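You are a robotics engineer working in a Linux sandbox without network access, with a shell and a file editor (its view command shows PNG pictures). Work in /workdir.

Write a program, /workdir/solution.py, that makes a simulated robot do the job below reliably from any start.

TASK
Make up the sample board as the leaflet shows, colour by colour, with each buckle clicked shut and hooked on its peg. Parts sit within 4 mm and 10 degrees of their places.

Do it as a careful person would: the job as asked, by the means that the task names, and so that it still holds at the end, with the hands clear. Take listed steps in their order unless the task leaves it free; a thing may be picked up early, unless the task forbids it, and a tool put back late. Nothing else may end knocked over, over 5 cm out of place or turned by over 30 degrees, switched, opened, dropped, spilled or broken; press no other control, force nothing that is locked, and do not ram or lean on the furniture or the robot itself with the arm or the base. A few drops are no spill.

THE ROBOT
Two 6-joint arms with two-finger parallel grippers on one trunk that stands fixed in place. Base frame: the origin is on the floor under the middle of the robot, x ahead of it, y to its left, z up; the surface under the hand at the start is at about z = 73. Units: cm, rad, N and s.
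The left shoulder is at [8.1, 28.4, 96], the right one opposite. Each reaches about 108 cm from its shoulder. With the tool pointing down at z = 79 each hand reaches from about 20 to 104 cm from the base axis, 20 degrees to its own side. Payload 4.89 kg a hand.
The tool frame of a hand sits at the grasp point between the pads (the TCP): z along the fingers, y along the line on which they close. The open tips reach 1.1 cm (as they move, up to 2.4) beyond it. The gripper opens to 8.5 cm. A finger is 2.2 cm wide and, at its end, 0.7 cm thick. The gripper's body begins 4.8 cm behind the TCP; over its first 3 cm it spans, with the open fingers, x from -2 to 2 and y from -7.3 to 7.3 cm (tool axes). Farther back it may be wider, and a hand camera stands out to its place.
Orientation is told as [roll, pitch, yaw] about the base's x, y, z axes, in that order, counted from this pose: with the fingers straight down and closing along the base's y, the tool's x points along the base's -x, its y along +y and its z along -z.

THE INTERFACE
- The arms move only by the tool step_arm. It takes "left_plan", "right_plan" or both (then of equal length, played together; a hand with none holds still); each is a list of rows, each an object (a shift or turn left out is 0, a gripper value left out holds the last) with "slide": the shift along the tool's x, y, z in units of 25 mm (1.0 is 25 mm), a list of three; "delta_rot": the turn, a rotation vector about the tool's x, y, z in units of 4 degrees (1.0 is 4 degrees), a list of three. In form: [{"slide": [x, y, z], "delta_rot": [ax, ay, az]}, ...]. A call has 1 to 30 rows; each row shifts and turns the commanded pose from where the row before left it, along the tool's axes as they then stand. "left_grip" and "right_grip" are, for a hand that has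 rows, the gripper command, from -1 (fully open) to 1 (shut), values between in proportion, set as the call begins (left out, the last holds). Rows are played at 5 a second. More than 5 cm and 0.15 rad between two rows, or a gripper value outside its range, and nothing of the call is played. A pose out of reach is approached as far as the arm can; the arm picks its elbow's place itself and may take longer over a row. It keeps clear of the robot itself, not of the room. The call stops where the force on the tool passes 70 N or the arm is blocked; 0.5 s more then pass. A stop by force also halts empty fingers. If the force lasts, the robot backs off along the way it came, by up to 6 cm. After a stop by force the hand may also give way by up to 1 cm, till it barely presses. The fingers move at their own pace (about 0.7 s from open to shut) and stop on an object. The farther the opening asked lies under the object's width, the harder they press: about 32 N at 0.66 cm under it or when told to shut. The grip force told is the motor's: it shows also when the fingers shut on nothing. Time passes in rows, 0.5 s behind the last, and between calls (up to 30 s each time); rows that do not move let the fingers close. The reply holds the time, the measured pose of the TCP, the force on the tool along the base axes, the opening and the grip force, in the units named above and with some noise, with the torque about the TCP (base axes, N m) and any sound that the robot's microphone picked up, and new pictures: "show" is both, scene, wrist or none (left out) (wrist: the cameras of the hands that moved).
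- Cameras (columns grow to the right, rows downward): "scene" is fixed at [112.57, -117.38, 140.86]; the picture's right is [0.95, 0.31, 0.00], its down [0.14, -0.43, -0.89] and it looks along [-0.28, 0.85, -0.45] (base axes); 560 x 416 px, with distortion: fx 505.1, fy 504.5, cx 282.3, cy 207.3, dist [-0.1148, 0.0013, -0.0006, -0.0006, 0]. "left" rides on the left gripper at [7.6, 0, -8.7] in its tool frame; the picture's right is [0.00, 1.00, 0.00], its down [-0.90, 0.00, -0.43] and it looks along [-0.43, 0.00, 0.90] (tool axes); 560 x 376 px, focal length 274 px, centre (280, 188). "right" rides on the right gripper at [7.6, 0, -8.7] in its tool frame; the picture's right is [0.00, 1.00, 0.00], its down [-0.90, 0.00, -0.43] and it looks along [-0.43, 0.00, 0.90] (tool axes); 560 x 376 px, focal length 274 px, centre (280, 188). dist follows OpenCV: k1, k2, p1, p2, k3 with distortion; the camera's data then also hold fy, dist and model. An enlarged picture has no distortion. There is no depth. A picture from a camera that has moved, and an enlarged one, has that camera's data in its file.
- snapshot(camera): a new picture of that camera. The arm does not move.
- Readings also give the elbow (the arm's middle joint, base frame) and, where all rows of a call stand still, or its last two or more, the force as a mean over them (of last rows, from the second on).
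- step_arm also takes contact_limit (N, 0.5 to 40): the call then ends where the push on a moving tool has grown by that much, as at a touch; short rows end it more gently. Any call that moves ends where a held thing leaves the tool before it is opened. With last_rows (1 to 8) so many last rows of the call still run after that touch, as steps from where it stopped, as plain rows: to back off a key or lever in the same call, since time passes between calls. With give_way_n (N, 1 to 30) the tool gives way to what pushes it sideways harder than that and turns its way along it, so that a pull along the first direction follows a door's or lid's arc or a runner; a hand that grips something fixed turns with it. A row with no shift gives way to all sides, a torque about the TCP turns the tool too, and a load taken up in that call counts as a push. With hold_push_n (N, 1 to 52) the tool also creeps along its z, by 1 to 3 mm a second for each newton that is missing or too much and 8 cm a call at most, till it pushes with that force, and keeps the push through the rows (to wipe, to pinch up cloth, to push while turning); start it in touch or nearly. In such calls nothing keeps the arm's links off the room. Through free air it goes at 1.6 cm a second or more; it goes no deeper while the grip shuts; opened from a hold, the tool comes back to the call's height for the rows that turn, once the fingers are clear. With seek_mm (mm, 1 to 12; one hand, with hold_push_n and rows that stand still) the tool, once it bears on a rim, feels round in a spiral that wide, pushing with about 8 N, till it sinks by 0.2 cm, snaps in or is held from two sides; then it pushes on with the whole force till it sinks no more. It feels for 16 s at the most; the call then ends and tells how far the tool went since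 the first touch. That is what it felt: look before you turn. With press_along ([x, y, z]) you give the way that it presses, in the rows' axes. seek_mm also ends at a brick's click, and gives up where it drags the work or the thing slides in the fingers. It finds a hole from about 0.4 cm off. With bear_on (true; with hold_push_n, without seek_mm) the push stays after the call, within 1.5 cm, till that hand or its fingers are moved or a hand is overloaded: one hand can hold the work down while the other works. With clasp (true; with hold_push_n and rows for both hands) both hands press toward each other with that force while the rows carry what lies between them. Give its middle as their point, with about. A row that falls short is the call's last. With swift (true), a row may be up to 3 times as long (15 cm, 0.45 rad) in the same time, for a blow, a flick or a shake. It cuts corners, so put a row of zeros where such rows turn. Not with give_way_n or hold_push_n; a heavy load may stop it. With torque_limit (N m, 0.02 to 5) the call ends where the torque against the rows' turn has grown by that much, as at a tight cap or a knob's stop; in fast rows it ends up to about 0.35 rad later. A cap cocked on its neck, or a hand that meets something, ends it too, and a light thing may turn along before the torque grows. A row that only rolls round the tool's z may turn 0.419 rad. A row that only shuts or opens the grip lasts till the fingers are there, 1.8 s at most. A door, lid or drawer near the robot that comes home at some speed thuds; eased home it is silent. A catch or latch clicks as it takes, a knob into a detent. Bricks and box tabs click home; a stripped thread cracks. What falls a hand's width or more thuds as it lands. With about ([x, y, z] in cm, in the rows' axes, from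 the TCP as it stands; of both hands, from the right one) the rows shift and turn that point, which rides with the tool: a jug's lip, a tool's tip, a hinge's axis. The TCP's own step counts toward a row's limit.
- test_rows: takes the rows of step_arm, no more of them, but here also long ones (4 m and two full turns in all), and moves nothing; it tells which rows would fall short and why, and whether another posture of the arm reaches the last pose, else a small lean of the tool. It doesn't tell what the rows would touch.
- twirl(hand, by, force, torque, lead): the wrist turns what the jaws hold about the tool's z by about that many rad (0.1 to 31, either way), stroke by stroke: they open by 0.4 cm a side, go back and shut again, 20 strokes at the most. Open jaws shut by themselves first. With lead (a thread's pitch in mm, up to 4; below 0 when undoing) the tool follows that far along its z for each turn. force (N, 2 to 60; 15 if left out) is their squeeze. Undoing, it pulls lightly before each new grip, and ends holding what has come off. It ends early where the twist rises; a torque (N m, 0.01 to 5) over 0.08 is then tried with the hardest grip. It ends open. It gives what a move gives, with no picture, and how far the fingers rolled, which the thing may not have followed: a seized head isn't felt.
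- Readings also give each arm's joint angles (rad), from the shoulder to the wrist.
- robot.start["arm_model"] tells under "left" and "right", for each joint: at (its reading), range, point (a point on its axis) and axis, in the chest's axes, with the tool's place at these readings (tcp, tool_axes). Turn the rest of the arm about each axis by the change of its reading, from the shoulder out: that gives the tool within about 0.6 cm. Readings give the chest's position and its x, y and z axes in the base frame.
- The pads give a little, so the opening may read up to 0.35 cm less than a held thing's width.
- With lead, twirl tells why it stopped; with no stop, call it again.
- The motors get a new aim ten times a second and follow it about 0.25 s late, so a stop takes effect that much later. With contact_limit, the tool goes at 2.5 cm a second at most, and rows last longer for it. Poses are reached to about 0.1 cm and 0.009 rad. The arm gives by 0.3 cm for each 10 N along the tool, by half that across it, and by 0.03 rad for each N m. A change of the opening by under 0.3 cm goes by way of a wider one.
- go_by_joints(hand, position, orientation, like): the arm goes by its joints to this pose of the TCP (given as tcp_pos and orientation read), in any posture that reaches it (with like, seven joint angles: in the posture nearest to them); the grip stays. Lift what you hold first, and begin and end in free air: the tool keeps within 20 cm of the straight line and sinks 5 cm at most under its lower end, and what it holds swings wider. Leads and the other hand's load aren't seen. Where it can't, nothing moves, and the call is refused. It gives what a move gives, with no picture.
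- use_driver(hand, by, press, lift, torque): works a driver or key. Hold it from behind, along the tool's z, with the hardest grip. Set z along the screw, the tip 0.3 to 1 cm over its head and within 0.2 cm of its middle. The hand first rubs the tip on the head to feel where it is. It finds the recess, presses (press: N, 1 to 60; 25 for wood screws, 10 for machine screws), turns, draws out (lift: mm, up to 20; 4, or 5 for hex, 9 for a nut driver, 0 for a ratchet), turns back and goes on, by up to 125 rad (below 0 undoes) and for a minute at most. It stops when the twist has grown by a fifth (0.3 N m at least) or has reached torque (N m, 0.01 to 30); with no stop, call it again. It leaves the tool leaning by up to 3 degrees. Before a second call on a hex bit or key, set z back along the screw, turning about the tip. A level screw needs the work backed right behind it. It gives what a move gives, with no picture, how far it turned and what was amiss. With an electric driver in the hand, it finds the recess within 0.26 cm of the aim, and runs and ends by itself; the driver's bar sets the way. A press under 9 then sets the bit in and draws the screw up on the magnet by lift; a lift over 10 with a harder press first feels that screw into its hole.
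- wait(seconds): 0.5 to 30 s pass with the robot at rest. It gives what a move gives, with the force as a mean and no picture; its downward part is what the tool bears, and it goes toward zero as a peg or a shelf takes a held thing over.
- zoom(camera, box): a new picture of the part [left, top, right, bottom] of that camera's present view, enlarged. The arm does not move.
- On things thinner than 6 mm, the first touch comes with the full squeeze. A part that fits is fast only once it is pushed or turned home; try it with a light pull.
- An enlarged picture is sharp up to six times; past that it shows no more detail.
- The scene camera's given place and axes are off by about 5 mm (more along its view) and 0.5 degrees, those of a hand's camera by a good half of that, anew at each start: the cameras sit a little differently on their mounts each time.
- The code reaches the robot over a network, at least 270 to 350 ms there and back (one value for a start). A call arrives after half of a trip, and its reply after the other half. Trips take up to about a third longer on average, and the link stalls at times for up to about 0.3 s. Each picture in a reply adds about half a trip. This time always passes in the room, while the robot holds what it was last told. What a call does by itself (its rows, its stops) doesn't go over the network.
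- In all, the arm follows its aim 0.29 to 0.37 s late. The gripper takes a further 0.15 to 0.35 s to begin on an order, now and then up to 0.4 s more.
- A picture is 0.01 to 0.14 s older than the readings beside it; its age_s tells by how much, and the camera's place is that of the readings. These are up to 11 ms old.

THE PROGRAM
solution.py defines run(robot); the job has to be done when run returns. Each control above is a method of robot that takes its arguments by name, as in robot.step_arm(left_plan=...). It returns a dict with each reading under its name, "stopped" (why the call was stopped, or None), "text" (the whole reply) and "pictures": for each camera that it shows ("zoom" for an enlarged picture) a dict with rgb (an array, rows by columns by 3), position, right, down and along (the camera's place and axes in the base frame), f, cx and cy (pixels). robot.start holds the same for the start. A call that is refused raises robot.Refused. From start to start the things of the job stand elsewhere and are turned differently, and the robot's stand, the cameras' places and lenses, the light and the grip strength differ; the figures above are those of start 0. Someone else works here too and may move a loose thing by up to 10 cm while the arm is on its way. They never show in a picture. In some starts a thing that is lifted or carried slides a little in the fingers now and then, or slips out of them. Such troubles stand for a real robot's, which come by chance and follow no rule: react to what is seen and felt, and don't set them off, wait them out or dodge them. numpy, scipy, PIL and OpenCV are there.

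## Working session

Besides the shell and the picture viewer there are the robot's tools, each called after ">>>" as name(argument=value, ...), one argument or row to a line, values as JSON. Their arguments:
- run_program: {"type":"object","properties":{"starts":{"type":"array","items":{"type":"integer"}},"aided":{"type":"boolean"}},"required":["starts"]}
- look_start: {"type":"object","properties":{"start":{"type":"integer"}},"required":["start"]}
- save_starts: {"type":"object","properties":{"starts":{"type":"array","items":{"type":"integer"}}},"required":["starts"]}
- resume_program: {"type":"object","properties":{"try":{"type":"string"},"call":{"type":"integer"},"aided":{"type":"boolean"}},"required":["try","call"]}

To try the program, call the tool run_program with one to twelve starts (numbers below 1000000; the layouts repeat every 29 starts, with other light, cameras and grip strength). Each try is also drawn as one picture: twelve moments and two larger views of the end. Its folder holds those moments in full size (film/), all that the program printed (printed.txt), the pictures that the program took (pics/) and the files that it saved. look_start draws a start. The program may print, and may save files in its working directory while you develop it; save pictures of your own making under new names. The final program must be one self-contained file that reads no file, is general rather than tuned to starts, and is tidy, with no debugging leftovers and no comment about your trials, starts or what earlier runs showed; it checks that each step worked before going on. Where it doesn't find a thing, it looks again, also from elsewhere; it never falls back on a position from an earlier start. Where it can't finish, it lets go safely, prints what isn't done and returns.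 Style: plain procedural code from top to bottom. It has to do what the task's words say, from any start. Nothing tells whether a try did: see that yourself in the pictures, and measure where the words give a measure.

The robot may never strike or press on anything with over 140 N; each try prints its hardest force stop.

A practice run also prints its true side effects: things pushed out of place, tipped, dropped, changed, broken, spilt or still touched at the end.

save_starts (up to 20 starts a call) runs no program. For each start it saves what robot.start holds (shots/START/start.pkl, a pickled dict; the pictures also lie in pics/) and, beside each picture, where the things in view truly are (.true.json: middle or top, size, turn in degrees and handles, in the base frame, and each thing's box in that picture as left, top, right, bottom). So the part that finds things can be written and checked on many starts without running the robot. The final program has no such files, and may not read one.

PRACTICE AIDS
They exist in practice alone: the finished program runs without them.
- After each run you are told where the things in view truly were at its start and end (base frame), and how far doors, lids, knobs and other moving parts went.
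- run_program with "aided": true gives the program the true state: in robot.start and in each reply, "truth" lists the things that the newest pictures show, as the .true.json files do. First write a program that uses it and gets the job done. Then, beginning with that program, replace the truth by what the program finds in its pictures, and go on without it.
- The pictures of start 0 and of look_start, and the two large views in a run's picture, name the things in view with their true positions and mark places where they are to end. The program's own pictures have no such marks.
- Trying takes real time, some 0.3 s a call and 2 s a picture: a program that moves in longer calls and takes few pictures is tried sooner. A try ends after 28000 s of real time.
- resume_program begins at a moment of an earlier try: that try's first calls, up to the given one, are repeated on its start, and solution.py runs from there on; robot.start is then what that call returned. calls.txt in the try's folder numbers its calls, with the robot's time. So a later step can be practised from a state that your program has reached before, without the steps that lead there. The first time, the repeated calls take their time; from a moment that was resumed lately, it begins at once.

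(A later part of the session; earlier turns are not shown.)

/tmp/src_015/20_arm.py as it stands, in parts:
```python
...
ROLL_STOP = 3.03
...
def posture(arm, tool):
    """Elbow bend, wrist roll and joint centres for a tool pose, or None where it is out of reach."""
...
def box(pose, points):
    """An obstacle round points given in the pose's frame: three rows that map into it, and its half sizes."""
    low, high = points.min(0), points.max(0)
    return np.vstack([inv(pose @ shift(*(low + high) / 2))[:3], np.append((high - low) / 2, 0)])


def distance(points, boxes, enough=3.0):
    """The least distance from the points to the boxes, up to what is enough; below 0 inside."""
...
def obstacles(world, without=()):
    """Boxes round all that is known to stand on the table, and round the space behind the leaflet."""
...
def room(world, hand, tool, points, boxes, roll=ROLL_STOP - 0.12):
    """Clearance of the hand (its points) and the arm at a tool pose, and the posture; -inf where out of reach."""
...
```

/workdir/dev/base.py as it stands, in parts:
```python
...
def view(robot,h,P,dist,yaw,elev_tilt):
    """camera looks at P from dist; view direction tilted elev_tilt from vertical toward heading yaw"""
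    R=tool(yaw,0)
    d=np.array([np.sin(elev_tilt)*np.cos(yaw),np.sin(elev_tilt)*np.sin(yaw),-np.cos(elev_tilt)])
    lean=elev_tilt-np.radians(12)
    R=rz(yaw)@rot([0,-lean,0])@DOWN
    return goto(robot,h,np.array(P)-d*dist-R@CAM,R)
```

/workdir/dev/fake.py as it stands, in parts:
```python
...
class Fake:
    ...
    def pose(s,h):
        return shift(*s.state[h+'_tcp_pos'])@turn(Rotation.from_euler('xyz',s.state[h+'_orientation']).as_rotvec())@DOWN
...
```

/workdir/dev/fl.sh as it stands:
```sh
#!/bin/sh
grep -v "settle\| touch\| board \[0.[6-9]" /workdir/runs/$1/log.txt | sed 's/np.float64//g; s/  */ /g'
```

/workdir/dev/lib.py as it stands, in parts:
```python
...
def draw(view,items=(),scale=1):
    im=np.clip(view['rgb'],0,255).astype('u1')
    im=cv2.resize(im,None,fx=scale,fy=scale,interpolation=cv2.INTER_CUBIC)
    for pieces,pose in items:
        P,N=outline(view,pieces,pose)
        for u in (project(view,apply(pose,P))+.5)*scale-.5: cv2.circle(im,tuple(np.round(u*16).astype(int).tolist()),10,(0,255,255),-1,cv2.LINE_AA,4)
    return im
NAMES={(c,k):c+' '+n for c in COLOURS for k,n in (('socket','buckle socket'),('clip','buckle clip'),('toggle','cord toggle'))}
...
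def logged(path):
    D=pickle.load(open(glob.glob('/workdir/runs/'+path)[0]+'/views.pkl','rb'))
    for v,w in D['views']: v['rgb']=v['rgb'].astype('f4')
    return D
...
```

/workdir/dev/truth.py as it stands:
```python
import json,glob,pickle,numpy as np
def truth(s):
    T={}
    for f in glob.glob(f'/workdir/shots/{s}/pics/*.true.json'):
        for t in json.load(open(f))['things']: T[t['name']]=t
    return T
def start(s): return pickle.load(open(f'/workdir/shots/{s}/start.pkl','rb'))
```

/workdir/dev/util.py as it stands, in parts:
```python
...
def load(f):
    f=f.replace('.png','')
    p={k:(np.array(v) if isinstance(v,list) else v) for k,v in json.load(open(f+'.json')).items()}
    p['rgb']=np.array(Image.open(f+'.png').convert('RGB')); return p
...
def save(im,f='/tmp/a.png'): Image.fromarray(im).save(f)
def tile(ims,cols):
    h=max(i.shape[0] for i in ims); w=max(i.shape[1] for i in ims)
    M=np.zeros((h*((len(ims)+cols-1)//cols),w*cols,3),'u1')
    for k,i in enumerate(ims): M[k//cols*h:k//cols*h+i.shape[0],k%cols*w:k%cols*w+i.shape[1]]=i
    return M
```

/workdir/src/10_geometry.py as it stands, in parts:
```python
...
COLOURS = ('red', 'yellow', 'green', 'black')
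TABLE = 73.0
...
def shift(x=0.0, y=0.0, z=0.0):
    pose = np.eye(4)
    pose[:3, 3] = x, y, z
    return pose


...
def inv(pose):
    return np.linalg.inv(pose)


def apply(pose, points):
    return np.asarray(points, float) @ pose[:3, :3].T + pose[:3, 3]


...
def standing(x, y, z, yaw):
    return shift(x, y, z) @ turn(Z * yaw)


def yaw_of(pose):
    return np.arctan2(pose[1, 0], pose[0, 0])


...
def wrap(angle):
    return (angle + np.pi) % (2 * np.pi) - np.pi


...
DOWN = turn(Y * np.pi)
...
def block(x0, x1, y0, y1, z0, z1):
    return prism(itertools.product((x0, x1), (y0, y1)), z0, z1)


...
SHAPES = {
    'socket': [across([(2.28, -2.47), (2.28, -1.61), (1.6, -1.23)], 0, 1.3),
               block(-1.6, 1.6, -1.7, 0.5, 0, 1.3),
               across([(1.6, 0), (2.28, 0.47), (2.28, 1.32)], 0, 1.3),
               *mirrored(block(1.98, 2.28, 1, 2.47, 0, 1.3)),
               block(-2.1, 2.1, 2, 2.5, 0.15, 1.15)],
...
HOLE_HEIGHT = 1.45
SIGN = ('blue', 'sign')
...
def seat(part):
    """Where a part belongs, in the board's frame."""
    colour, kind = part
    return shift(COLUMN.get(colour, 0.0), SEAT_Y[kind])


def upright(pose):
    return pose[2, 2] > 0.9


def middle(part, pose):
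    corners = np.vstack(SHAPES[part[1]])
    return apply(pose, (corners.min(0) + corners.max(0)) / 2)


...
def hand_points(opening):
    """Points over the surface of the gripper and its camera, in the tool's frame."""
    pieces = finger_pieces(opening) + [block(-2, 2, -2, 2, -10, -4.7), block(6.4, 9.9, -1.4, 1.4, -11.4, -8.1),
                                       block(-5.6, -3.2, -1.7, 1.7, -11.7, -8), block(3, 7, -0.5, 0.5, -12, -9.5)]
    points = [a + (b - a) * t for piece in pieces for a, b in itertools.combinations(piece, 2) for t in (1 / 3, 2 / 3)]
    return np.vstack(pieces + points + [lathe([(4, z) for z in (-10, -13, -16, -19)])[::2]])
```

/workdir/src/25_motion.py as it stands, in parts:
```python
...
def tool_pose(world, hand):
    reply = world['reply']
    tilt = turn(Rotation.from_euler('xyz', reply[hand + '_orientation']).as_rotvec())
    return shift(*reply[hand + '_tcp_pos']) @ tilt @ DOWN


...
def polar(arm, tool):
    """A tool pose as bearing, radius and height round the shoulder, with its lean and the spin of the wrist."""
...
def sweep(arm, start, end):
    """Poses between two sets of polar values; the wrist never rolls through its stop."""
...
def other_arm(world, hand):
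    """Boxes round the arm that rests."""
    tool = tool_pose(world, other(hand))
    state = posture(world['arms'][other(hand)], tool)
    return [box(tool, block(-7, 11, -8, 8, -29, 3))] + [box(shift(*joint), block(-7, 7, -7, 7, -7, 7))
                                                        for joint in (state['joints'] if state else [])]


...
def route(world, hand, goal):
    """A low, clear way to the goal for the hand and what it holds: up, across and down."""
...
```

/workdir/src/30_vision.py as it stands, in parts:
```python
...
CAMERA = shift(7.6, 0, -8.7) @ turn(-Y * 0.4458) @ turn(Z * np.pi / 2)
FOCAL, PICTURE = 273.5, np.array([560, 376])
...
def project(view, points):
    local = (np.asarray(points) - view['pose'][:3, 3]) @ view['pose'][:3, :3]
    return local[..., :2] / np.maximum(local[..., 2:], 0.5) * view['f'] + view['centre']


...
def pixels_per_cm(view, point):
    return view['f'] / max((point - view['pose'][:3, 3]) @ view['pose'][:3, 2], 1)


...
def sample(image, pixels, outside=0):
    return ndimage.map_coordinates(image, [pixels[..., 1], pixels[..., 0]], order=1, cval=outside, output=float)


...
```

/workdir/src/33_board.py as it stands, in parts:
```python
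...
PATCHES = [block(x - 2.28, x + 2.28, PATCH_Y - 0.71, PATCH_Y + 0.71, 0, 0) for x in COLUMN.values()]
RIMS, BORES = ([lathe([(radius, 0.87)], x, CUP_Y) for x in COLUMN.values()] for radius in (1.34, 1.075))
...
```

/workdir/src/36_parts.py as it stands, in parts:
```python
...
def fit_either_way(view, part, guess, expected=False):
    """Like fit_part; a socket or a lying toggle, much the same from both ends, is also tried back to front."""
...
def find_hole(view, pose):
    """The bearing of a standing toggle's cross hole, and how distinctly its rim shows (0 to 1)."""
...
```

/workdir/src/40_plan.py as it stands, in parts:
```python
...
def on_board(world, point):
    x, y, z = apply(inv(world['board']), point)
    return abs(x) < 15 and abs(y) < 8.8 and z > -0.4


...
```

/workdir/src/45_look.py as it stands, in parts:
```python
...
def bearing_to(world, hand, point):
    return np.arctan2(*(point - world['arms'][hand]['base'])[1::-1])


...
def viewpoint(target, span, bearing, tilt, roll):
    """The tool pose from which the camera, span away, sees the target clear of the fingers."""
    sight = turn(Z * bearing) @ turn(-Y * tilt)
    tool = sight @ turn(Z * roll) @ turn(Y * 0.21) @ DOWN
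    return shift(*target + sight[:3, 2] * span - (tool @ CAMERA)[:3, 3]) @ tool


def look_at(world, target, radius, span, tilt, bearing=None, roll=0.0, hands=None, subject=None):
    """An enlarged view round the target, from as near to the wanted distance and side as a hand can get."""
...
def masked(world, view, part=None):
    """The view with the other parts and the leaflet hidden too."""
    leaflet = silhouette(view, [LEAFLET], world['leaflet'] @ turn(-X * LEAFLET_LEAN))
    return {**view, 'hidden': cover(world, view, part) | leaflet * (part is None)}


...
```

```bash
cd /workdir; for s in 4 5 7 8 10 13 16 17 19 21 28; do echo "== $s"; dev/fl.sh 018_start$s | awk '/PLAN/{p=$5 $6; gsub(/[^a-z]/,"",p)} / grip /{if(p!=q){q=p; match($0,/yaw .*/); printf "%s:%s ", substr(p,1,1) substr(p,length(p)-2), substr($0,RSTART+4)}}' | sed 's/ tilt /,/g'; echo; done
```

```text
== 4
bket:0,90/0 yket:1,90/2 gket:-1,90/0 rket:-1,90/0 glip:-0,89/0 blip:0,90/0 rlip:0,90/0 ylip:0,90/0 ygle:-1,0/0 rgle:-2,0/0 bgle:1,0/0 ggle:1,1/0 bign:0,0/0 
== 5
bket:0,90/0 yket:-0,90/0 rket:0,90/0 gket:-1,90/0 ylip:-1,90/0 rlip:1,90/0 glip:-0,90/0 blip:-0,90/0 ggle:-0,0/0 rgle:1,0/0 bgle:7,1/0 ygle:0,0/0 bgle:2,1/0 bign:-0,0/1 
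== 7
bket:-0,90/1 yket:-0,90/0 rket:0,94/1 gket:0,90/0 blip:-0,90/0 rlip:-0,90/0 glip:-0,90/0 ylip:0,90/0 ygle:1,0/0 rgle:1,0/0 bgle:-0,0/0 ggle:2,0/0 bign:-0,1/1 
== 8
bket:0,91/1 yket:-0,90/0 rket:0,90/0 gket:0,90/0 rlip:-0,90/0 blip:1,90/0 glip:-1,89/1 ylip:-0,90/0 ygle:-1,0/0 rgle:3,0/0 ggle:0,1/0 bgle:-0,0/0 bign:0,0/7 
== 10
bket:-0,90/0 yket:0,90/0 rket:-2,89/2 gket:-0,90/0 glip:-0,90/0 blip:-0,90/0 rlip:-0,90/0 ylip:0,89/0 ggle:-1,0/0 bgle:1,0/0 rgle:1,0/0 ygle:1,0/16 bign:-0,0/0 
== 13
yket:0,90/0 bket:-1,89/0 gket:0,90/0 rket:0,91/0 glip:-0,90/0 rlip:0,90/0 ylip:-0,90/0 blip:-0,90/0 ygle:3,0/0 rgle:1,0/0 ggle:0,0/0 bgle:1,0/0 bign:0,0/0 
== 16
bket:-0,90/0 yket:0,90/0 rket:0,90/0 gket:0,90/0 ylip:0,90/0 rlip:1,90/0 glip:-0,90/0 blip:-0,90/0 ggle:5,0/0 rgle:4,0/0 bgle:3,0/0 ygle:-1,1/15 bign:1,0/1 
== 17
bket:-0,90/0 yket:-0,90/0 gket:0,93/0 rket:-0,87/2 glip:0,90/0 blip:-0,86/18 ylip:-0,87/0 rlip:-0,90/0 bgle:-1,1/0 ggle:-0,0/0 ygle:-1,0/0 rgle:0,1/1 bign:-1,0/2 
== 19
gket:0,90/1 rket:0,90/0 bket:-0,90/0 yket:-1,90/0 rlip:-0,90/0 glip:0,90/0 ylip:1,90/0 blip:1,90/0 bgle:0,0/0 ggle:1,1/0 ygle:-1,1/0 rgle:0,0/0 bign:0,0/8 
== 21
bket:0,89/1 yket:-0,90/0 rket:-0,90/0 gket:0,90/0 glip:-0,90/0 rlip:-0,90/0 ylip:-0,90/0 blip:-0,90/0 ggle:5,1/0 bgle:1,1/0 rgle:1,0/0 ygle:0,0/0 bign:-1,0/1 
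== 28
bket:-0,90/0 yket:-0,90/0 gket:-0,90/0 rket:-0,90/0 blip:-0,90/0 rlip:0,90/0 glip:-0,90/0 ylip:-0,90/0 ggle:2,0/0 bgle:-1,0/0 ygle:5,0/0 rgle:0,0/0 ygle:-0,2/0 bgle:4,0/0 bign:0,0/1 
```

```bash
cd /workdir; for s in 10 16 28; do echo "== $s"; dev/fl.sh 018_start$s | awk '/PLAN \(.[a-z]* toggle/{f=1} f' | grep -v " part \| grip \|fit_in True" | cut -c1-130 | awk '/END/{exit} {print}' | cut -d' ' -f3- | head -48; done
```

```text
== 10
c461 v73 PLAN ('green toggle', 'right', 'cost 0.3 lean 0', False, False) 1.8s
c489 v77 confirm green toggle [0.0] LOST
c492 v78 scan ['green toggle err [ 0.01 -0.05 0.01] yaw -1 tilt 0/0']
c495 v79 confirm green toggle [0.0] LOST
c498 v80 scan ['green toggle err [ 0.01 -0.04 0.01] yaw -1 tilt 0/0']
v81 confirm green toggle [0.0] LOST
v82 scan ['green toggle err [ 0.01 -0.06 0.01] yaw -1 tilt 0/0']
v83 confirm green toggle [0.0] LOST
v84 scan ['green toggle err [ 0.01 -0.05 0.01] yaw -1 tilt 0/0']
v85 confirm green toggle [0.0] LOST
v86 scan ['green toggle err [ 0. -0.02 0.01] yaw -1 tilt 0/0']
v87 confirm green toggle [0.0] LOST
v88 scan ['green toggle err [ 0. -0.05 0.01] yaw -1 tilt 0/0']
v89 confirm green toggle [0.0] LOST
v90 scan ['green toggle err [ 0.02 -0.01 0.01] yaw -1 tilt 0/0']
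v91 confirm green toggle [0.0] LOST
v92 scan ['green toggle err [ 0.02 -0.03 0.01] yaw -1 tilt 0/0']
v93 confirm green toggle [0.0] LOST
v94 scan ['green toggle err [-0. -0.03 0.01] yaw -1 tilt 0/0']
v95 confirm green toggle [0.0] LOST
v96 scan ['green toggle err [ 0. -0.06 0.01] yaw -1 tilt 0/0']
v97 confirm green toggle [0.0] LOST
v98 scan ['green toggle err [ 0.02 -0.04 0.01] yaw -1 tilt 0/0']
v99 confirm green toggle [0.0] LOST
v100 scan ['green toggle err [ 0.04 -0.01 0.01] yaw -1 tilt 0/0']
v101 confirm green toggle [0.0] LOST
v102 scan ['green toggle err [ 0.01 -0.05 0.01] yaw -1 tilt 0/0']
v103 confirm green toggle [0.0] LOST
v104 scan ['green toggle err [ 0.01 -0.04 0.01] yaw 38 tilt 0/0']
v105 confirm green toggle [0.93] err [0.01 0.08 0.01] yaw -1 tilt 0/0
v105 PLAN ('black toggle', 'right', 'cost 0.3 lean 0', False, False) 1.2s
v112 confirm black toggle [0.81, 0.99, 1.0, 0.79] LOST
v113 scan ['black toggle err [ 0.03 -0.04 0.01] yaw 1 tilt 0/0']
v117 confirm black toggle [0.7, 1.0, 0.97, 0.71] LOST
v118 scan ['black toggle err [ 0.34 0.04 -0.74] yaw -21 tilt 0/90']
v119 confirm black toggle [0.61, 0.69] err [ 0.57 0.29 -0.74] yaw -17 tilt 0/90
v119 PLAN ('red toggle', 'right', 'cost 0.6 lean 10', False, False) 0.6s
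v124 confirm red toggle [0.6, 0.95] err [0.06 0.11 0.01] yaw -1 tilt 0/0
v124 SEATED red toggle [ 0.13 -0.01] 179.3
v124 PLAN ('yellow toggle', 'right', 'cost 0.9 lean 20', False, False) 0.1s
v127 lower 0.9
v127 lower 0.72
v127 lower 0.98
v127 lower 0.95
v127 lower 0.96
v127 fit_in False [ 0.07 -0.01 1.52]
v129 lower 0.66
v129 lower 1.29
== 16
c327 v63 PLAN ('green toggle', 'right', 'cost 0.3 lean 0', False, False) 2.3s
c350 v67 confirm green toggle [0.0] LOST
c353 v68 scan ['green toggle err [ 0.05 -0.01 0.01] yaw 5 tilt 0/0']
c356 v69 confirm green toggle [0.0] LOST
c359 v70 scan ['green toggle err [0.04 0.03 0.01] yaw 5 tilt 0/0']
c362 v71 confirm green toggle [0.0] LOST
c365 v72 scan ['green toggle err [-0.01 0.04 0.01] yaw 5 tilt 0/0']
c368 v73 confirm green toggle [0.0] LOST
c371 v74 scan ['green toggle err [0.02 0.01 0.01] yaw 5 tilt 0/0']
c374 v75 confirm green toggle [0.0] LOST
c377 v76 scan ['green toggle err [ 0.04 -0.01 0.01] yaw 5 tilt 0/0']
c380 v77 confirm green toggle [0.0] LOST
c383 v78 scan ['green toggle err [0.03 0.02 0.01] yaw 5 tilt 0/0']
c386 v79 confirm green toggle [0.0] LOST
c389 v80 scan ['green toggle err [0.03 0.02 0.01] yaw 5 tilt 0/0']
c392 v81 confirm green toggle [0.0] LOST
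c395 v82 scan ['green toggle err [0.04 0.04 0.01] yaw 5 tilt 0/0']
c398 v83 confirm green toggle [0.0] LOST
c401 v84 scan ['green toggle err [0.04 0. 0.01] yaw 5 tilt 0/0']
c404 v85 confirm green toggle [0.0] LOST
c407 v86 scan ['green toggle err [ 0.05 -0.03 0.01] yaw 5 tilt 0/0']
c410 v87 confirm green toggle [0.0] LOST
c413 v88 scan ['green toggle err [0.05 0.01 0.01] yaw 5 tilt 0/0']
c416 v89 confirm green toggle [0.0] LOST
c419 v90 scan ['green toggle err [0.03 0.01 0.01] yaw 5 tilt 0/0']
c422 v91 confirm green toggle [0.0] LOST
c425 v92 scan ['green toggle err [0.04 0.03 0.01] yaw 5 tilt 0/0']
c428 v93 confirm green toggle [0.0] LOST
c431 v94 scan ['green toggle err [0.05 0.01 0.01] yaw 5 tilt 0/0']
c434 v95 confirm green toggle [0.0] LOST
c437 v96 scan ['green toggle err [0.02 0.01 0.01] yaw 5 tilt 0/0']
c440 v97 confirm green toggle [0.0] LOST
c443 v98 scan ['green toggle err [0.04 0.01 0.01] yaw 5 tilt 0/0']
c446 v99 confirm green toggle [0.0] LOST
c449 v100 scan ['green toggle err [ 0.02 -0.01 0.01] yaw 5 tilt 0/0']
c452 v101 confirm green toggle [0.0] LOST
c455 v102 scan ['green toggle err [ 0.03 -0. 0.01] yaw 5 tilt 0/0']
c458 v103 confirm green toggle [0.0] LOST
c461 v104 scan ['green toggle err [0.02 0. 0.01] yaw 5 tilt 0/0']
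c464 v105 confirm green toggle [0.0] LOST
c467 v106 scan ['green toggle err [ 0.02 -0. 0.01] yaw 5 tilt 0/0']
c470 v107 confirm green toggle [0.0] LOST
c473 v108 scan ['green toggle err [0.05 0.01 0.01] yaw 5 tilt 0/0']
c476 v109 confirm green toggle [0.0] LOST
c479 v110 scan ['green toggle err [0.06 0.01 0.01] yaw 5 tilt 0/0']
c482 v111 confirm green toggle [0.0] LOST
c485 v112 scan ['green toggle err [0.04 0.02 0.01] yaw 5 tilt 0/0']
c488 v113 confirm green toggle [0.0] LOST
== 28
c336 v59 PLAN ('green toggle', 'right', 'cost 0.3 lean 0', False, False) 2.3s
c360 v63 confirm green toggle [0.0] LOST
c363 v64 scan ['green toggle err [0.02 0. 0.01] yaw 3 tilt 0/0']
c366 v65 confirm green toggle [0.0] LOST
c369 v66 scan ['green toggle err [ 0.02 -0. 0.01] yaw 3 tilt 0/0']
c382 v70 confirm green toggle [0.56, 1.0, 0.97, 0.8] err [0.1 0.02 0.01] yaw 3 tilt 0/0
c382 v70 PLAN ('black toggle', 'right', 'cost 0.3 lean 0', False, False) 1.7s
c418 v77 confirm black toggle [0.52, 0.99, 0.95, 0.79] LOST
c421 v78 scan ['black toggle err [ 0. -0.04 0.01] yaw -1 tilt 0/0']
c434 v82 confirm black toggle [0.67, 0.99, 0.95, 0.89] LOST
c437 v83 scan ['black toggle err [0.06 0.01 0.01] yaw -1 tilt 0/0']
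c440 v84 confirm black toggle [0.68] err [0.11 0.16 0.01] yaw 4 tilt 0/0
c440 v84 PLAN ('yellow toggle', 'right', 'cost 0.3 lean 0', False, False) 1.4s
c466 v88 confirm yellow toggle [0.0] LOST
c469 v89 scan ['yellow toggle err [-0.01 0.04 0.01] yaw 5 tilt 0/0']
c472 v90 confirm yellow toggle [0.0] LOST
c475 v91 scan ['yellow toggle err [-0.01 0.04 0.01] yaw 5 tilt 0/0']
v92 confirm yellow toggle [0.0] LOST
v93 scan ['yellow toggle err [-0.02 0.03 0.01] yaw 5 tilt 0/0']
v94 confirm yellow toggle [0.0] LOST
v95 scan ['yellow toggle err [-0.03 0.02 0.01] yaw 5 tilt 0/0']
v96 confirm yellow toggle [0.0] LOST
v97 scan ['yellow toggle err [-0.02 0.03 0.01] yaw 5 tilt 0/0']
v98 confirm yellow toggle [0.0] LOST
v99 scan ['yellow toggle err [-0.02 0.03 0.01] yaw 5 tilt 0/0']
v100 confirm yellow toggle [0.0] LOST
v101 scan ['yellow toggle err [-0.06 0.02 0.01] yaw 5 tilt 0/0']
v102 confirm yellow toggle [0.0] LOST
v103 scan ['yellow toggle err [-0.03 0. 0.01] yaw 5 tilt 0/0']
v104 confirm yellow toggle [0.0] LOST
v105 scan ['yellow toggle err [-0.02 0.03 0.01] yaw 5 tilt 0/0']
v106 confirm yellow toggle [0.0] LOST
v107 scan ['yellow toggle err [-0.03 0. 0.01] yaw 5 tilt 0/0']
v108 confirm yellow toggle [0.64] err [-0.02 0.07 0.01] yaw -0 tilt 0/0
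v108 PLAN ('red toggle', 'right', 'cost 0.4 lean 0', False, False) 1.5s
v111 lower 0.64
v115 confirm red toggle [0.48, 0.99, 1.0, 0.76] err [0.08 0.06 0.01] yaw 1 tilt 0/0
v115 SEATED red toggle [ 0.03 -0.08] -178.4
v115 PLAN ('yellow toggle', 'right', 'cost 0.5 lean 0', False, False) 1.2s
v118 lower 0.63
v118 lower 0.58
v119 confirm yellow toggle [0.0] LOST
v120 scan ['yellow toggle err [ 0.02 -0.04 0.01] yaw -0 tilt 0/0']
v121 confirm yellow toggle [0.0] LOST
v122 scan ['yellow toggle err [ 0.02 -0.05 0.01] yaw -0 tilt 0/0']
v123 confirm yellow toggle [0.0] LOST
v124 scan ['yellow toggle err [ 0.03 -0.07 0.01] yaw -0 tilt 0/0']
v125 confirm yellow toggle [0.0] LOST
```

```bash
cd /workdir; cat > /tmp/t2.py <<'E'
import sys; sys.path.insert(0,'/workdir/dev')
from lib import *
ims=[]
for r,ks,c in (('018_start10',(77,105),'green'),('018_start10',(109,110,111,112),'black')):
  D=logged(r)
  for k in ks:
    v,w=D['views'][k]; p=(c,'toggle'); P=w['parts'][p]
    vv=masked(w,v,p); im=draw(v,[(SHAPES['toggle'],P)]); im[vv['hidden']>0]=im[vv['hidden']>0]*0.7+np.array([60,0,60])
    F,s=fit_either_way(vv,p,P,True)
    print(k,apply(inv(w['board']@seat(p)),v['pose'][:3,3]),s,find_hole(vv,F),np.degrees(yaw_of(w['board'])))
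    ims.append(cv2.resize(im,None,fx=.66,fy=.66))
D=logged('018_start17'); v,w=D['views'][70]; ims.append(cv2.resize(draw(v,[(PATCHES+RIMS,w['board'])]),None,fx=.66,fy=.66))
D=logged('018_start19')
for k in (75,155): v,w=D['views'][k]; ims.append(cv2.resize(draw(v,[(PATCHES+RIMS,w['board'])]),None,fx=.66,fy=.66))
save(tile(ims,3))
E
OMP_NUM_THREADS=1 python3 /tmp/t2.py
```

```text
77 [-0.104 16.107 15.99 ] 0.0 (np.float64(-2.194427388436638), np.float64(0.7448600413824892)) 140.89845783348864
105 [-10.335  12.582  16.23 ] 0.9024390243902439 (np.float64(-2.2273383415535735), np.float64(0.8490467190169785)) 140.89845783348864
109 [-0.395 16.231 16.316] 0.8333333333333334 (np.float64(-2.1157273282079756), np.float64(0.4129406628008205)) 140.89740246117398
110 [-15.212   5.294  16.362] 1.0 (np.float64(-1.732231157103646), np.float64(0.0)) 140.89740246117398
111 [13.96   8.09  16.272] 1.0 (np.float64(3.985263079009435), np.float64(0.0)) 140.89740246117398
112 [ 6.947 14.867 16.269] 0.7878787878787878 (np.float64(-3.032347833014193), np.float64(0.0)) 140.89740246117398
```

View /tmp/a.png

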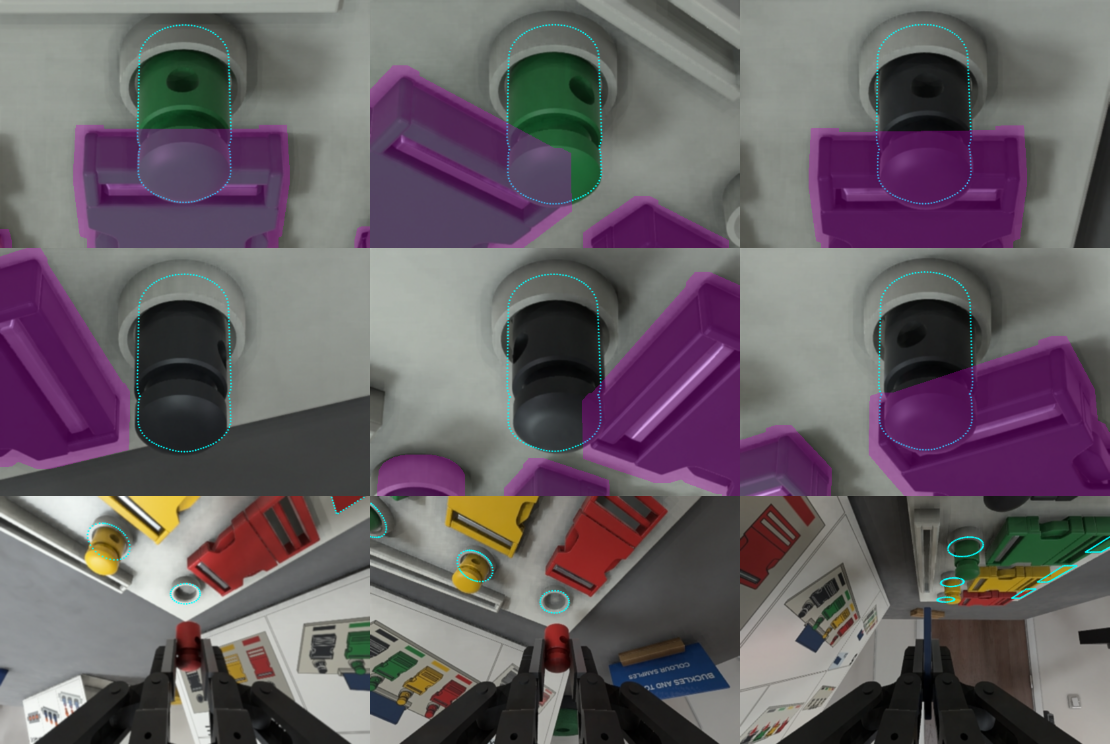

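```bash
cd /workdir; cat > /tmp/t2.py <<'E'
import sys; sys.path.insert(0,'/workdir/dev')
from lib import *
D=logged('018_start2'); v,w=D['views'][4]
base=w['arms']['right']['base']
g=standing(*base[:2], TABLE + 38, 0.25 * np.sign(base[1])) @ shift(35) @ DOWN
w['reply']['right_tcp_pos']=g[:3,3]; w['reply']['right_orientation']=[0,0,-.25]
hand='left'; start=tool_pose(w,hand); pts=hand_points(8.5)
table = box(shift(z=TABLE), block(-200, 200, -200, 200, -50, 0))
boxes = np.array(obstacles(w) + other_arm(w, hand) + [table])
print('start',room(w,hand,start,pts,boxes,ROLL_STOP))
def travel(world,hand,goal):
    c,s=room(w,hand,goal,pts,boxes,ROLL_STOP); print(goal[:3,3],round(c,1),round(s['bend'],2),round(s['roll'],2),polar(w['arms'][hand],goal))
    route(world,hand,goal); print('ok'); raise SystemExit
look_at(w,w['board'][:3,3],19,32,.25,hands=['left'])
E
OMP_NUM_THREADS=1 python3 /tmp/t2.py 2>&1 | tail -30
```

```text
start (np.float64(3.0), {'bend': np.float64(1.9677633435529645), 'roll': np.float64(0.39761648540877526), 'joints': array([[ 39.905,  50.808, 135.42 ],
       [ 31.923,  44.783, 135.413],
       [ 27.886,  50.132, 135.413],
       [ 23.848,  55.481, 135.413],
       [ 19.156,  51.939, 135.355],
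       [ 14.464,  48.397, 135.297],
       [  8.207,  43.674, 135.22 ],
       [  0.387,  37.77 , 135.123],
       [ -7.434,  31.867, 135.027]])})
Traceback (most recent call last):
  File "/tmp/t2.py", line 14, in <module>
    look_at(w,w['board'][:3,3],19,32,.25,hands=['left'])
    ~~~~~~~^^^^^^^^^^^^^^^^^^^^^^^^^^^^^^^^^^^^^^^^^^^^^
  File "/workdir/src/45_look.py", line 49, in look_at
    raise NoWay('no hand can get a view of the place')
lib.NoWay: no hand can get a view of the place
```

```bash
cd /workdir; cat >> /tmp/t2.py <<'E'
E
sed -i 's/^look_at(w.*$//' /tmp/t2.py; cat >> /tmp/t2.py <<'E'
tg=w['board'][:3,3]
for span in (32,38,46,57):
  for lean in (0,.15,.3,.5,.7):
    o=[]
    for sw in (-1,-2/3,-1/3,0,1/3,2/3):
        tool=viewpoint(tg,span,bearing_to(w,'left',tg)+sw,.25+lean,0)
        c,s=room(w,hand,tool,pts,np.array(obstacles(w)))
        sight = np.linspace(tg, (tool @ CAMERA)[:3, 3], 40)
        o.append('%.1f/%s/%.1f'%(c,s and round(s['bend'],2),distance(sight[np.linalg.norm(sight - tg, axis=1) > 0.6 * 19], np.array(obstacles(w,(None,'slab'))))))
    print(span,lean,*o)
print(w['mounts'],w['parts'].keys())
E
OMP_NUM_THREADS=1 python3 /tmp/t2.py 2>&1 | tail -22
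```

```text
       [ -7.434,  31.867, 135.027]])})
32 0 -inf/None/3.0 -inf/None/3.0 -inf/None/3.0 -inf/None/3.0 -inf/None/3.0 -inf/None/3.0
32 0.15 3.0/0.57/3.0 3.0/0.73/3.0 3.0/0.82/3.0 3.0/0.85/3.0 3.0/0.82/3.0 3.0/0.73/3.0
32 0.3 3.0/0.82/3.0 3.0/1.04/3.0 3.0/1.17/3.0 3.0/1.21/3.0 3.0/1.17/3.0 3.0/1.04/3.0
32 0.5 -1.0/1.04/3.0 3.0/1.34/3.0 3.0/1.5/3.0 3.0/1.56/3.0 3.0/1.5/3.0 3.0/1.33/3.0
32 0.7 -5.3/1.19/2.3 1.5/1.55/3.0 3.0/1.75/3.0 3.0/1.81/3.0 3.0/1.73/3.0 3.0/1.52/3.0
38 0 -inf/None/3.0 -inf/None/3.0 -inf/None/3.0 -inf/None/3.0 -inf/None/3.0 -inf/None/3.0
38 0.15 3.0/0.49/3.0 3.0/0.71/3.0 3.0/0.83/3.0 3.0/0.87/3.0 3.0/0.83/3.0 3.0/0.72/3.0
38 0.3 2.2/0.79/3.0 3.0/1.06/3.0 3.0/1.21/3.0 3.0/1.26/3.0 3.0/1.21/3.0 3.0/1.07/3.0
38 0.5 -3.4/1.03/3.0 2.8/1.38/3.0 3.0/1.59/3.0 3.0/1.65/3.0 3.0/1.58/3.0 3.0/1.38/3.0
38 0.7 -8.1/1.19/1.6 0.1/1.62/3.0 3.0/1.87/3.0 3.0/1.95/3.0 3.0/1.85/3.0 3.0/1.6/3.0
46 0 -inf/None/3.0 -inf/None/3.0 -inf/None/3.0 -inf/None/3.0 -inf/None/3.0 -inf/None/3.0
46 0.15 3.0/0.24/3.0 3.0/0.64/3.0 3.0/0.8/3.0 3.0/0.85/3.0 3.0/0.81/3.0 3.0/0.65/3.0
46 0.3 -0.3/0.69/3.0 3.0/1.05/3.0 3.0/1.24/3.0 3.0/1.3/3.0 3.0/1.24/3.0 3.0/1.06/3.0
46 0.5 -6.4/0.98/3.0 1.1/1.41/3.0 3.0/1.66/3.0 3.0/1.74/3.0 3.0/1.66/3.0 3.0/1.42/3.0
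46 0.7 -11.7/1.16/1.0 -1.6/1.68/3.0 3.0/1.99/3.0 3.0/2.09/3.0 3.0/1.98/3.0 3.0/1.67/3.0
57 0 -inf/None/3.0 -inf/None/3.0 -inf/None/3.0 -inf/None/3.0 -inf/None/3.0 -inf/None/3.0
57 0.15 -inf/None/3.0 3.0/0.37/3.0 3.0/0.66/3.0 3.0/0.74/3.0 3.0/0.67/3.0 3.0/0.4/3.0
57 0.3 -3.6/0.39/3.0 2.7/0.95/3.0 3.0/1.21/3.0 3.0/1.29/3.0 3.0/1.21/3.0 3.0/0.97/3.0
57 0.5 -10.6/0.82/-0.1 -1.0/1.38/3.0 3.0/1.7/3.0 3.0/1.81/3.0 3.0/1.71/3.0 3.0/1.41/3.0
57 0.7 -16.8/1.03/-5.9 -3.6/1.68/3.0 3.0/2.09/3.0 3.0/2.24/3.0 3.0/2.09/3.0 3.0/1.71/3.0
{'left': array([0., 0., 0., 0., 0., 0.]), 'right': array([0., 0., 0., 0., 0., 0.])} dict_keys([])
```

```bash
cd /workdir; python3 - <<'E'
s=open('/tmp/t2.py').read(); s=s[:s.index('tg=w')]
s+='''
tg=w['board'][:3,3]; arm=w['arms']['left']
goal=viewpoint(tg,32,bearing_to(w,'left',tg),.4,0)
print(polar(arm,start),polar(arm,goal),room(w,hand,goal,pts,boxes,ROLL_STOP)[0])
for P in sweep(arm,polar(arm,start),polar(arm,goal))[::3]:
    print(P[:3,3],[round(room(w,hand,P,pts,np.array(b),ROLL_STOP)[0],1) for b in (obstacles(w),other_arm(w,hand))])
print(posture(w['arms']['right'],tool_pose(w,'right')))
'''
open('/tmp/t2.py','w').write(s)
E
OMP_NUM_THREADS=1 python3 /tmp/t2.py 2>&1 | tail -32
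```

```text
start (np.float64(3.0), {'bend': np.float64(1.9677633435529645), 'roll': np.float64(0.39761648540877526), 'joints': array([[ 39.905,  50.808, 135.42 ],
       [ 31.923,  44.783, 135.413],
       [ 27.886,  50.132, 135.413],
       [ 23.848,  55.481, 135.413],
       [ 19.156,  51.939, 135.355],
       [ 14.464,  48.397, 135.297],
       [  8.207,  43.674, 135.22 ],
       [  0.387,  37.77 , 135.123],
       [ -7.434,  31.867, 135.027]])})
[  0.252  35.089 111.21   -0.003  -0.002  -0.003] [-0.664 86.477 96.576 -0.    -0.19  -0.   ] 3.0
[ 41.773  50.129 110.753] [np.float64(3.0), np.float64(3.0)]
[ 47.11   47.69  109.381] [np.float64(0.9), np.float64(3.0)]
[ 52.258  44.389 108.009] [np.float64(-0.8), np.float64(3.0)]
[ 57.107  40.245 106.637] [np.float64(-1.6), np.float64(3.0)]
[ 61.551  35.288 105.265] [np.float64(-1.4), np.float64(3.0)]
[ 65.486  29.56  103.893] [np.float64(-0.4), np.float64(3.0)]
[ 68.813  23.115 102.521] [np.float64(0.6), np.float64(3.0)]
[ 71.439  16.017 101.149] [np.float64(2.1), np.float64(3.0)]
[73.277  8.342 99.777] [np.float64(3.0), np.float64(3.0)]
[74.249  0.176 98.405] [np.float64(3.0), np.float64(3.0)]
[74.286 -8.386 97.033] [np.float64(3.0), np.float64(3.0)]
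{'bend': np.float64(1.9736273552035741), 'roll': np.float64(-0.39288426653867853), 'joints': array([[ 39.902, -50.659, 135.201],
       [ 31.903, -44.668, 135.201],
       [ 27.886, -50.03 , 135.201],
       [ 23.87 , -55.393, 135.201],
       [ 19.164, -51.867, 135.171],
       [ 14.457, -48.342, 135.141],
       [  8.182, -43.642, 135.1  ],
       [  0.339, -37.767, 135.05 ],
       [ -7.505, -31.892, 134.999]])}
```

```bash
cd /workdir; cat >> /tmp/t2.py <<'E'
try: print(len(route(w,'left',goal)))
except Exception as e: print(e)
first,last=polar(arm,start),polar(arm,goal)
for hh in (73,109):
  a=first.copy(); a[1]=45; b=last.copy(); b[1]-=30; a[2]=max(a[2],hh); b[2]=max(b[2],hh)
  print([round(float(room(w,hand,P,pts,boxes,ROLL_STOP)[0]),1) for u,v in ((first,a),(a,b),(b,last)) for P in sweep(arm,u,v)])
print(w['leaflet'], apply(inv(w['leaflet']),[[84.4-7,31.3,76],[47,48,109]]))
E
OMP_NUM_THREADS=1 python3 /tmp/t2.py 2>&1 | tail -9
```

```text
       [ -7.505, -31.892, 134.999]])}
no clear way for the left hand
[1.6, -0.5, -2.6, -4.7, -3.9, -3.3, -2.6, -1.8, -0.8, 0.2, 1.5, 2.8, 3.0, 3.0, 3.0, 3.0, 3.0, 3.0, 3.0, 3.0, 3.0, 3.0, 3.0, 3.0, 3.0, 3.0, 3.0, 3.0, 3.0, 3.0, 3.0, 3.0, 3.0]
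[1.6, -0.5, -2.6, -4.7, -3.8, -3.2, -2.5, -1.6, -0.5, 0.6, 2.0, 3.0, 3.0, 3.0, 3.0, 3.0, 3.0, 3.0, 3.0, 3.0, 3.0, 3.0, 3.0, 3.0, 3.0, 3.0, 3.0, 3.0, 3.0, 3.0, 3.0, 3.0, 3.0]
[[ 0.71   0.704 -0.    89.186]
 [-0.704  0.71   0.    -7.506]
 [ 0.     0.     1.    73.   ]
 [ 0.     0.     0.     1.   ]] [[-35.686  19.27    3.   ]
 [-69.034   9.736  36.   ]]
```

View /workdir/runs/018_start2/film.png

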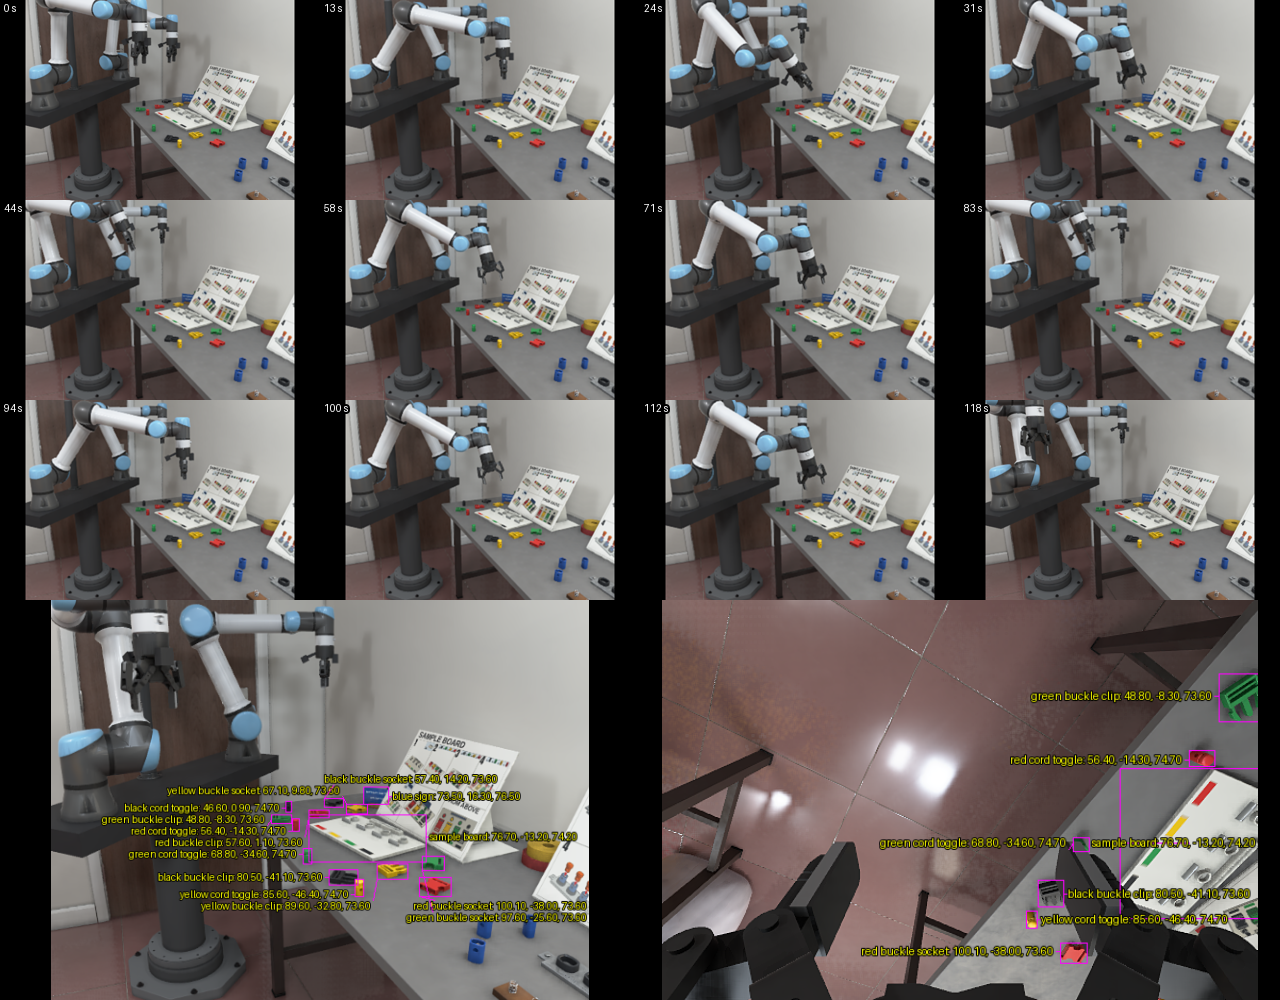

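```bash
cd /workdir; cat > /tmp/holes.py <<'E'
import sys; sys.path.insert(0,'/workdir/dev')
from lib import *
out=[]; signs=[]
for r in sorted(glob.glob('runs/01[4-68]_*')):
    D=logged(r[5:]); T0=truth(int(r.split('start')[1])); T1=D['truth']
    for k,(v,w) in enumerate(D['views']):
        if any(w['held'].values()): continue
        for p,P in w['parts'].items():
            if np.linalg.norm(project(v,middle(p,P))-PICTURE/2)>45: continue
            sc=pixels_per_cm(v,P[:3,3]); d=np.linalg.norm(v['pose'][:3,3]-P[:3,3])
            if p==SIGN and d>28 and sc>17 and len(signs)<8: signs.append(draw(v)[::2,::2])
            if p[1]!='toggle' or not upright(P) or sc<40 or d<19: continue
            for T in (T0,T1):
                t=T.get(NAMES[p])
                if t and np.linalg.norm(np.array(t['centre'][:2])-P[:2,3])<0.6:
                    vv={k:x for k,x in v.items() if k in('rgb','pose','f','centre','hidden','hand','tool')}; vv['rgb']=vv['rgb'].astype('u1')
                    out.append((r[5:],k,p,vv,w,np.radians(t['yaw']))); break
pickle.dump(out,open('/tmp/holes.pkl','wb')); print(len(out),collections.Counter(o[2][0] for o in out))
save(tile(signs,4))
E
OMP_NUM_THREADS=1 python3 /tmp/holes.py; for s in 4 5 7 8 10 13 16 17 19 21 28; do grep "fit_in True" runs/018_start$s/log.txt | sed 's/.*True//' | tr -d '[]' | awk '{printf "%s ",$3}'; echo; done
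```

```text
279 Counter({'green': 79, 'black': 76, 'yellow': 69, 'red': 55})
-0. -0. 0.03 0.05 -0.01 0. -0.02 0. -0.01 
-0.01 0. 0. -0.01 0.01 0.01 0.09 -0.05 0.01 -0.1 
-0.01 -0.03 0.28 -0.02 -0.02 -0.01 0. -0.03 -0.16 
-0.05 -0.02 0. -0.01 0.01 -0.02 -0.01 -0. 0.47 
-0.06 -0.04 0. -0.04 -0. 0.01 0.01 -0.04 -0.32 
-0.04 -0.03 -0.02 -0.06 0. 0.01 0. 0.01 -0.04 
0.01 -0.01 -0.04 -0.06 -0.01 0.01 0.01 0. -0.18 
-0.04 0.03 0.16 -0.11 -0.03 -0.02 0. 0.02 
-0.04 -0.04 -0.03 0. -0.03 0.01 0. 
-0.02 -0.05 0.16 -0.03 -0.04 -0.01 -0.02 0.03 -0.12 
-0.04 -0.04 -0.04 -0.03 0.01 0.01 -0.02 -0.03 0.02 -0.01 -0.16 
```

View /tmp/a.png

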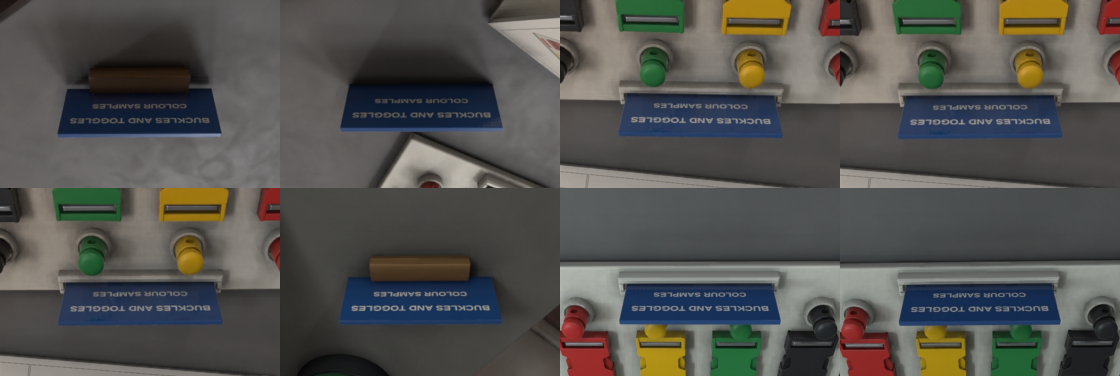

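```bash
cd /workdir; cat > /tmp/h2.py <<'E'
import sys; sys.path.insert(0,'/workdir/dev')
from lib import *
import lib
H=pickle.load(open('/tmp/holes.pkl','rb')); R=[]
for r,k,p,v,w,yaw in H:
    v['rgb']=v['rgb'].astype('f4'); P=w['parts'][p]
    w2={**w,'parts':{q:Q for q,Q in w['parts'].items() if q[1] in('toggle','sign') and (q==p or np.linalg.norm(Q[:3,3]-v['pose'][:3,3])<np.linalg.norm(P[:3,3]-v['pose'][:3,3]))}}
    vv=masked(w2,v,p); F,s=fit_either_way(vv,p,P,on_board(w,P[:3,3]))
    tw=v['pose'][:3,3]-F[:3,3]; rel=wrap(2*(yaw+np.pi/2-np.arctan2(tw[1],tw[0])))/2
    R.append((r,k,p,{k:v[k] for k in('rgb','pose','f','centre')},F,s,yaw,rel,on_board(w,P[:3,3])))
pickle.dump(R,open('/tmp/holes2.pkl','wb'))
for ob in (0,1):
  for c in COLOURS: print(ob,c,np.percentile([x[5] for x in R if x[2][0]==c and x[8]==ob],[0,10,50]))
E
OMP_NUM_THREADS=1 python3 /tmp/h2.py
cat > /tmp/h3.py <<'E'
import sys; sys.path.insert(0,'/workdir/dev')
from lib import *
R=pickle.load(open('/tmp/holes2.pkl','rb'))
def make(kind,floor,norm,ri=.25,ro=.41):
  def fh(view,pose):
    toward = view['pose'][:3, 3] - pose[:3, 3]
    bearings = np.arctan2(toward[1], toward[0]) + np.radians(np.arange(-60, 61))
    light, ring = np.log(view['rgb'].sum(2) + floor), np.arange(24) * np.pi / 12
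    def circle(radius):
        angles = bearings[:, None] + radius * np.cos(ring) / 0.95
        heights = np.broadcast_to(HOLE_HEIGHT + radius * np.sin(ring), angles.shape)
        return sample(light, project(view, pose[:3, 3] + np.dstack([0.95 * np.cos(angles), 0.95 * np.sin(angles), heights])))
    d=(circle(ro) - circle(ri)) / norm
    depth = (np.clip(d, -1, 1) if kind==0 else np.clip(np.maximum(d,-0.5*d),0,1)).mean(1)
    peak = depth > depth.max() - 0.2
    return bearings[peak].mean(), depth.max() * (not peak[0] and not peak[-1])
  return fh
for args in [(0,20,.2),(0,20,.1),(0,10,.06),(1,20,.1)]:
    fh=make(*args); print(args)
    for black in (0,1):
        E=np.array([(np.degrees(abs(x[7])),abs(np.degrees(wrap(2*(b-x[6]-np.pi/2))/2)),d) for x in R if (x[2][0]=='black')==black and x[5]>.5 for b,d in [fh(x[3],x[4])]])
        f=E[E[:,0]<35]; bad=E[E[:,1]>6]
        print('  black' if black else '  col',len(f),'frontal depth',np.percentile(f[:,2],[0,5,20,50]).round(2),'err',np.percentile(f[f[:,2]>.5,1],[50,90,100]).round(1),'bad depths',np.sort(bad[:,2])[-6:].round(2),bad[np.argsort(bad[:,2])[-3:],:2].round().tolist())
E
OMP_NUM_THREADS=1 python3 /tmp/h3.py
```

```text
0 red [0.927 0.948 0.97 ]
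0 yellow [0.947 0.954 0.967]
0 green [0.942 0.953 0.96 ]
0 black [0.762 0.865 0.911]
1 red [0.747 0.846 0.963]
1 yellow [0.791 0.845 0.881]
1 green [0.747 0.82  0.857]
1 black [0.905 0.919 0.964]
(0, 20, 0.2)
  col 149 frontal depth [0.48 0.59 0.63 0.68] err [ 0.5  4.3 15.8] bad depths [0.   0.   0.   0.   0.88 0.91] [[74.0, 19.0], [2.0, 16.0], [49.0, 6.0]]
  black 46 frontal depth [0.78 0.82 0.87 0.92] err [1.3 6.5 8.9] bad depths [0.82 0.83 0.83 0.85 0.89 0.93] [[4.0, 7.0], [23.0, 9.0], [23.0, 9.0]]
(0, 20, 0.1)
  col 149 frontal depth [0.48 0.58 0.62 0.69] err [ 1.1  4.7 16.3] bad depths [0.74 0.78 0.85 0.87 0.92 0.96] [[20.0, 8.0], [28.0, 10.0], [2.0, 16.0]]
  black 46 frontal depth [0.8  0.86 0.91 0.98] err [ 2.5  8.9 10.6] bad depths [0.91 0.92 0.92 0.98 1.   1.  ] [[23.0, 10.0], [24.0, 6.0], [25.0, 6.0]]
(0, 10, 0.06)
  col 149 frontal depth [0.48 0.59 0.63 0.71] err [ 1.6  6.3 16.3] bad depths [1. 1. 1. 1. 1. 1.] [[30.0, 6.0], [4.0, 7.0], [3.0, 7.0]]
  black 46 frontal depth [0.81 0.87 0.96 1.  ] err [ 3.4  9.9 11.7] bad depths [1. 1. 1. 1. 1. 1.] [[24.0, 7.0], [24.0, 6.0], [25.0, 8.0]]
(1, 20, 0.1)
  col 149 frontal depth [0.   0.84 0.87 0.9 ] err [ 0.8  4.  15.8] bad depths [0.   0.   0.   0.   0.9  0.96] [[74.0, 82.0], [24.0, 8.0], [2.0, 16.0]]
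  black 46 frontal depth [0.   0.9  0.93 0.98] err [ 2.2  7.7 11.1] bad depths [0.92 0.92 0.93 0.94 0.96 0.98] [[7.0, 6.0], [1.0, 6.0], [23.0, 9.0]]
```

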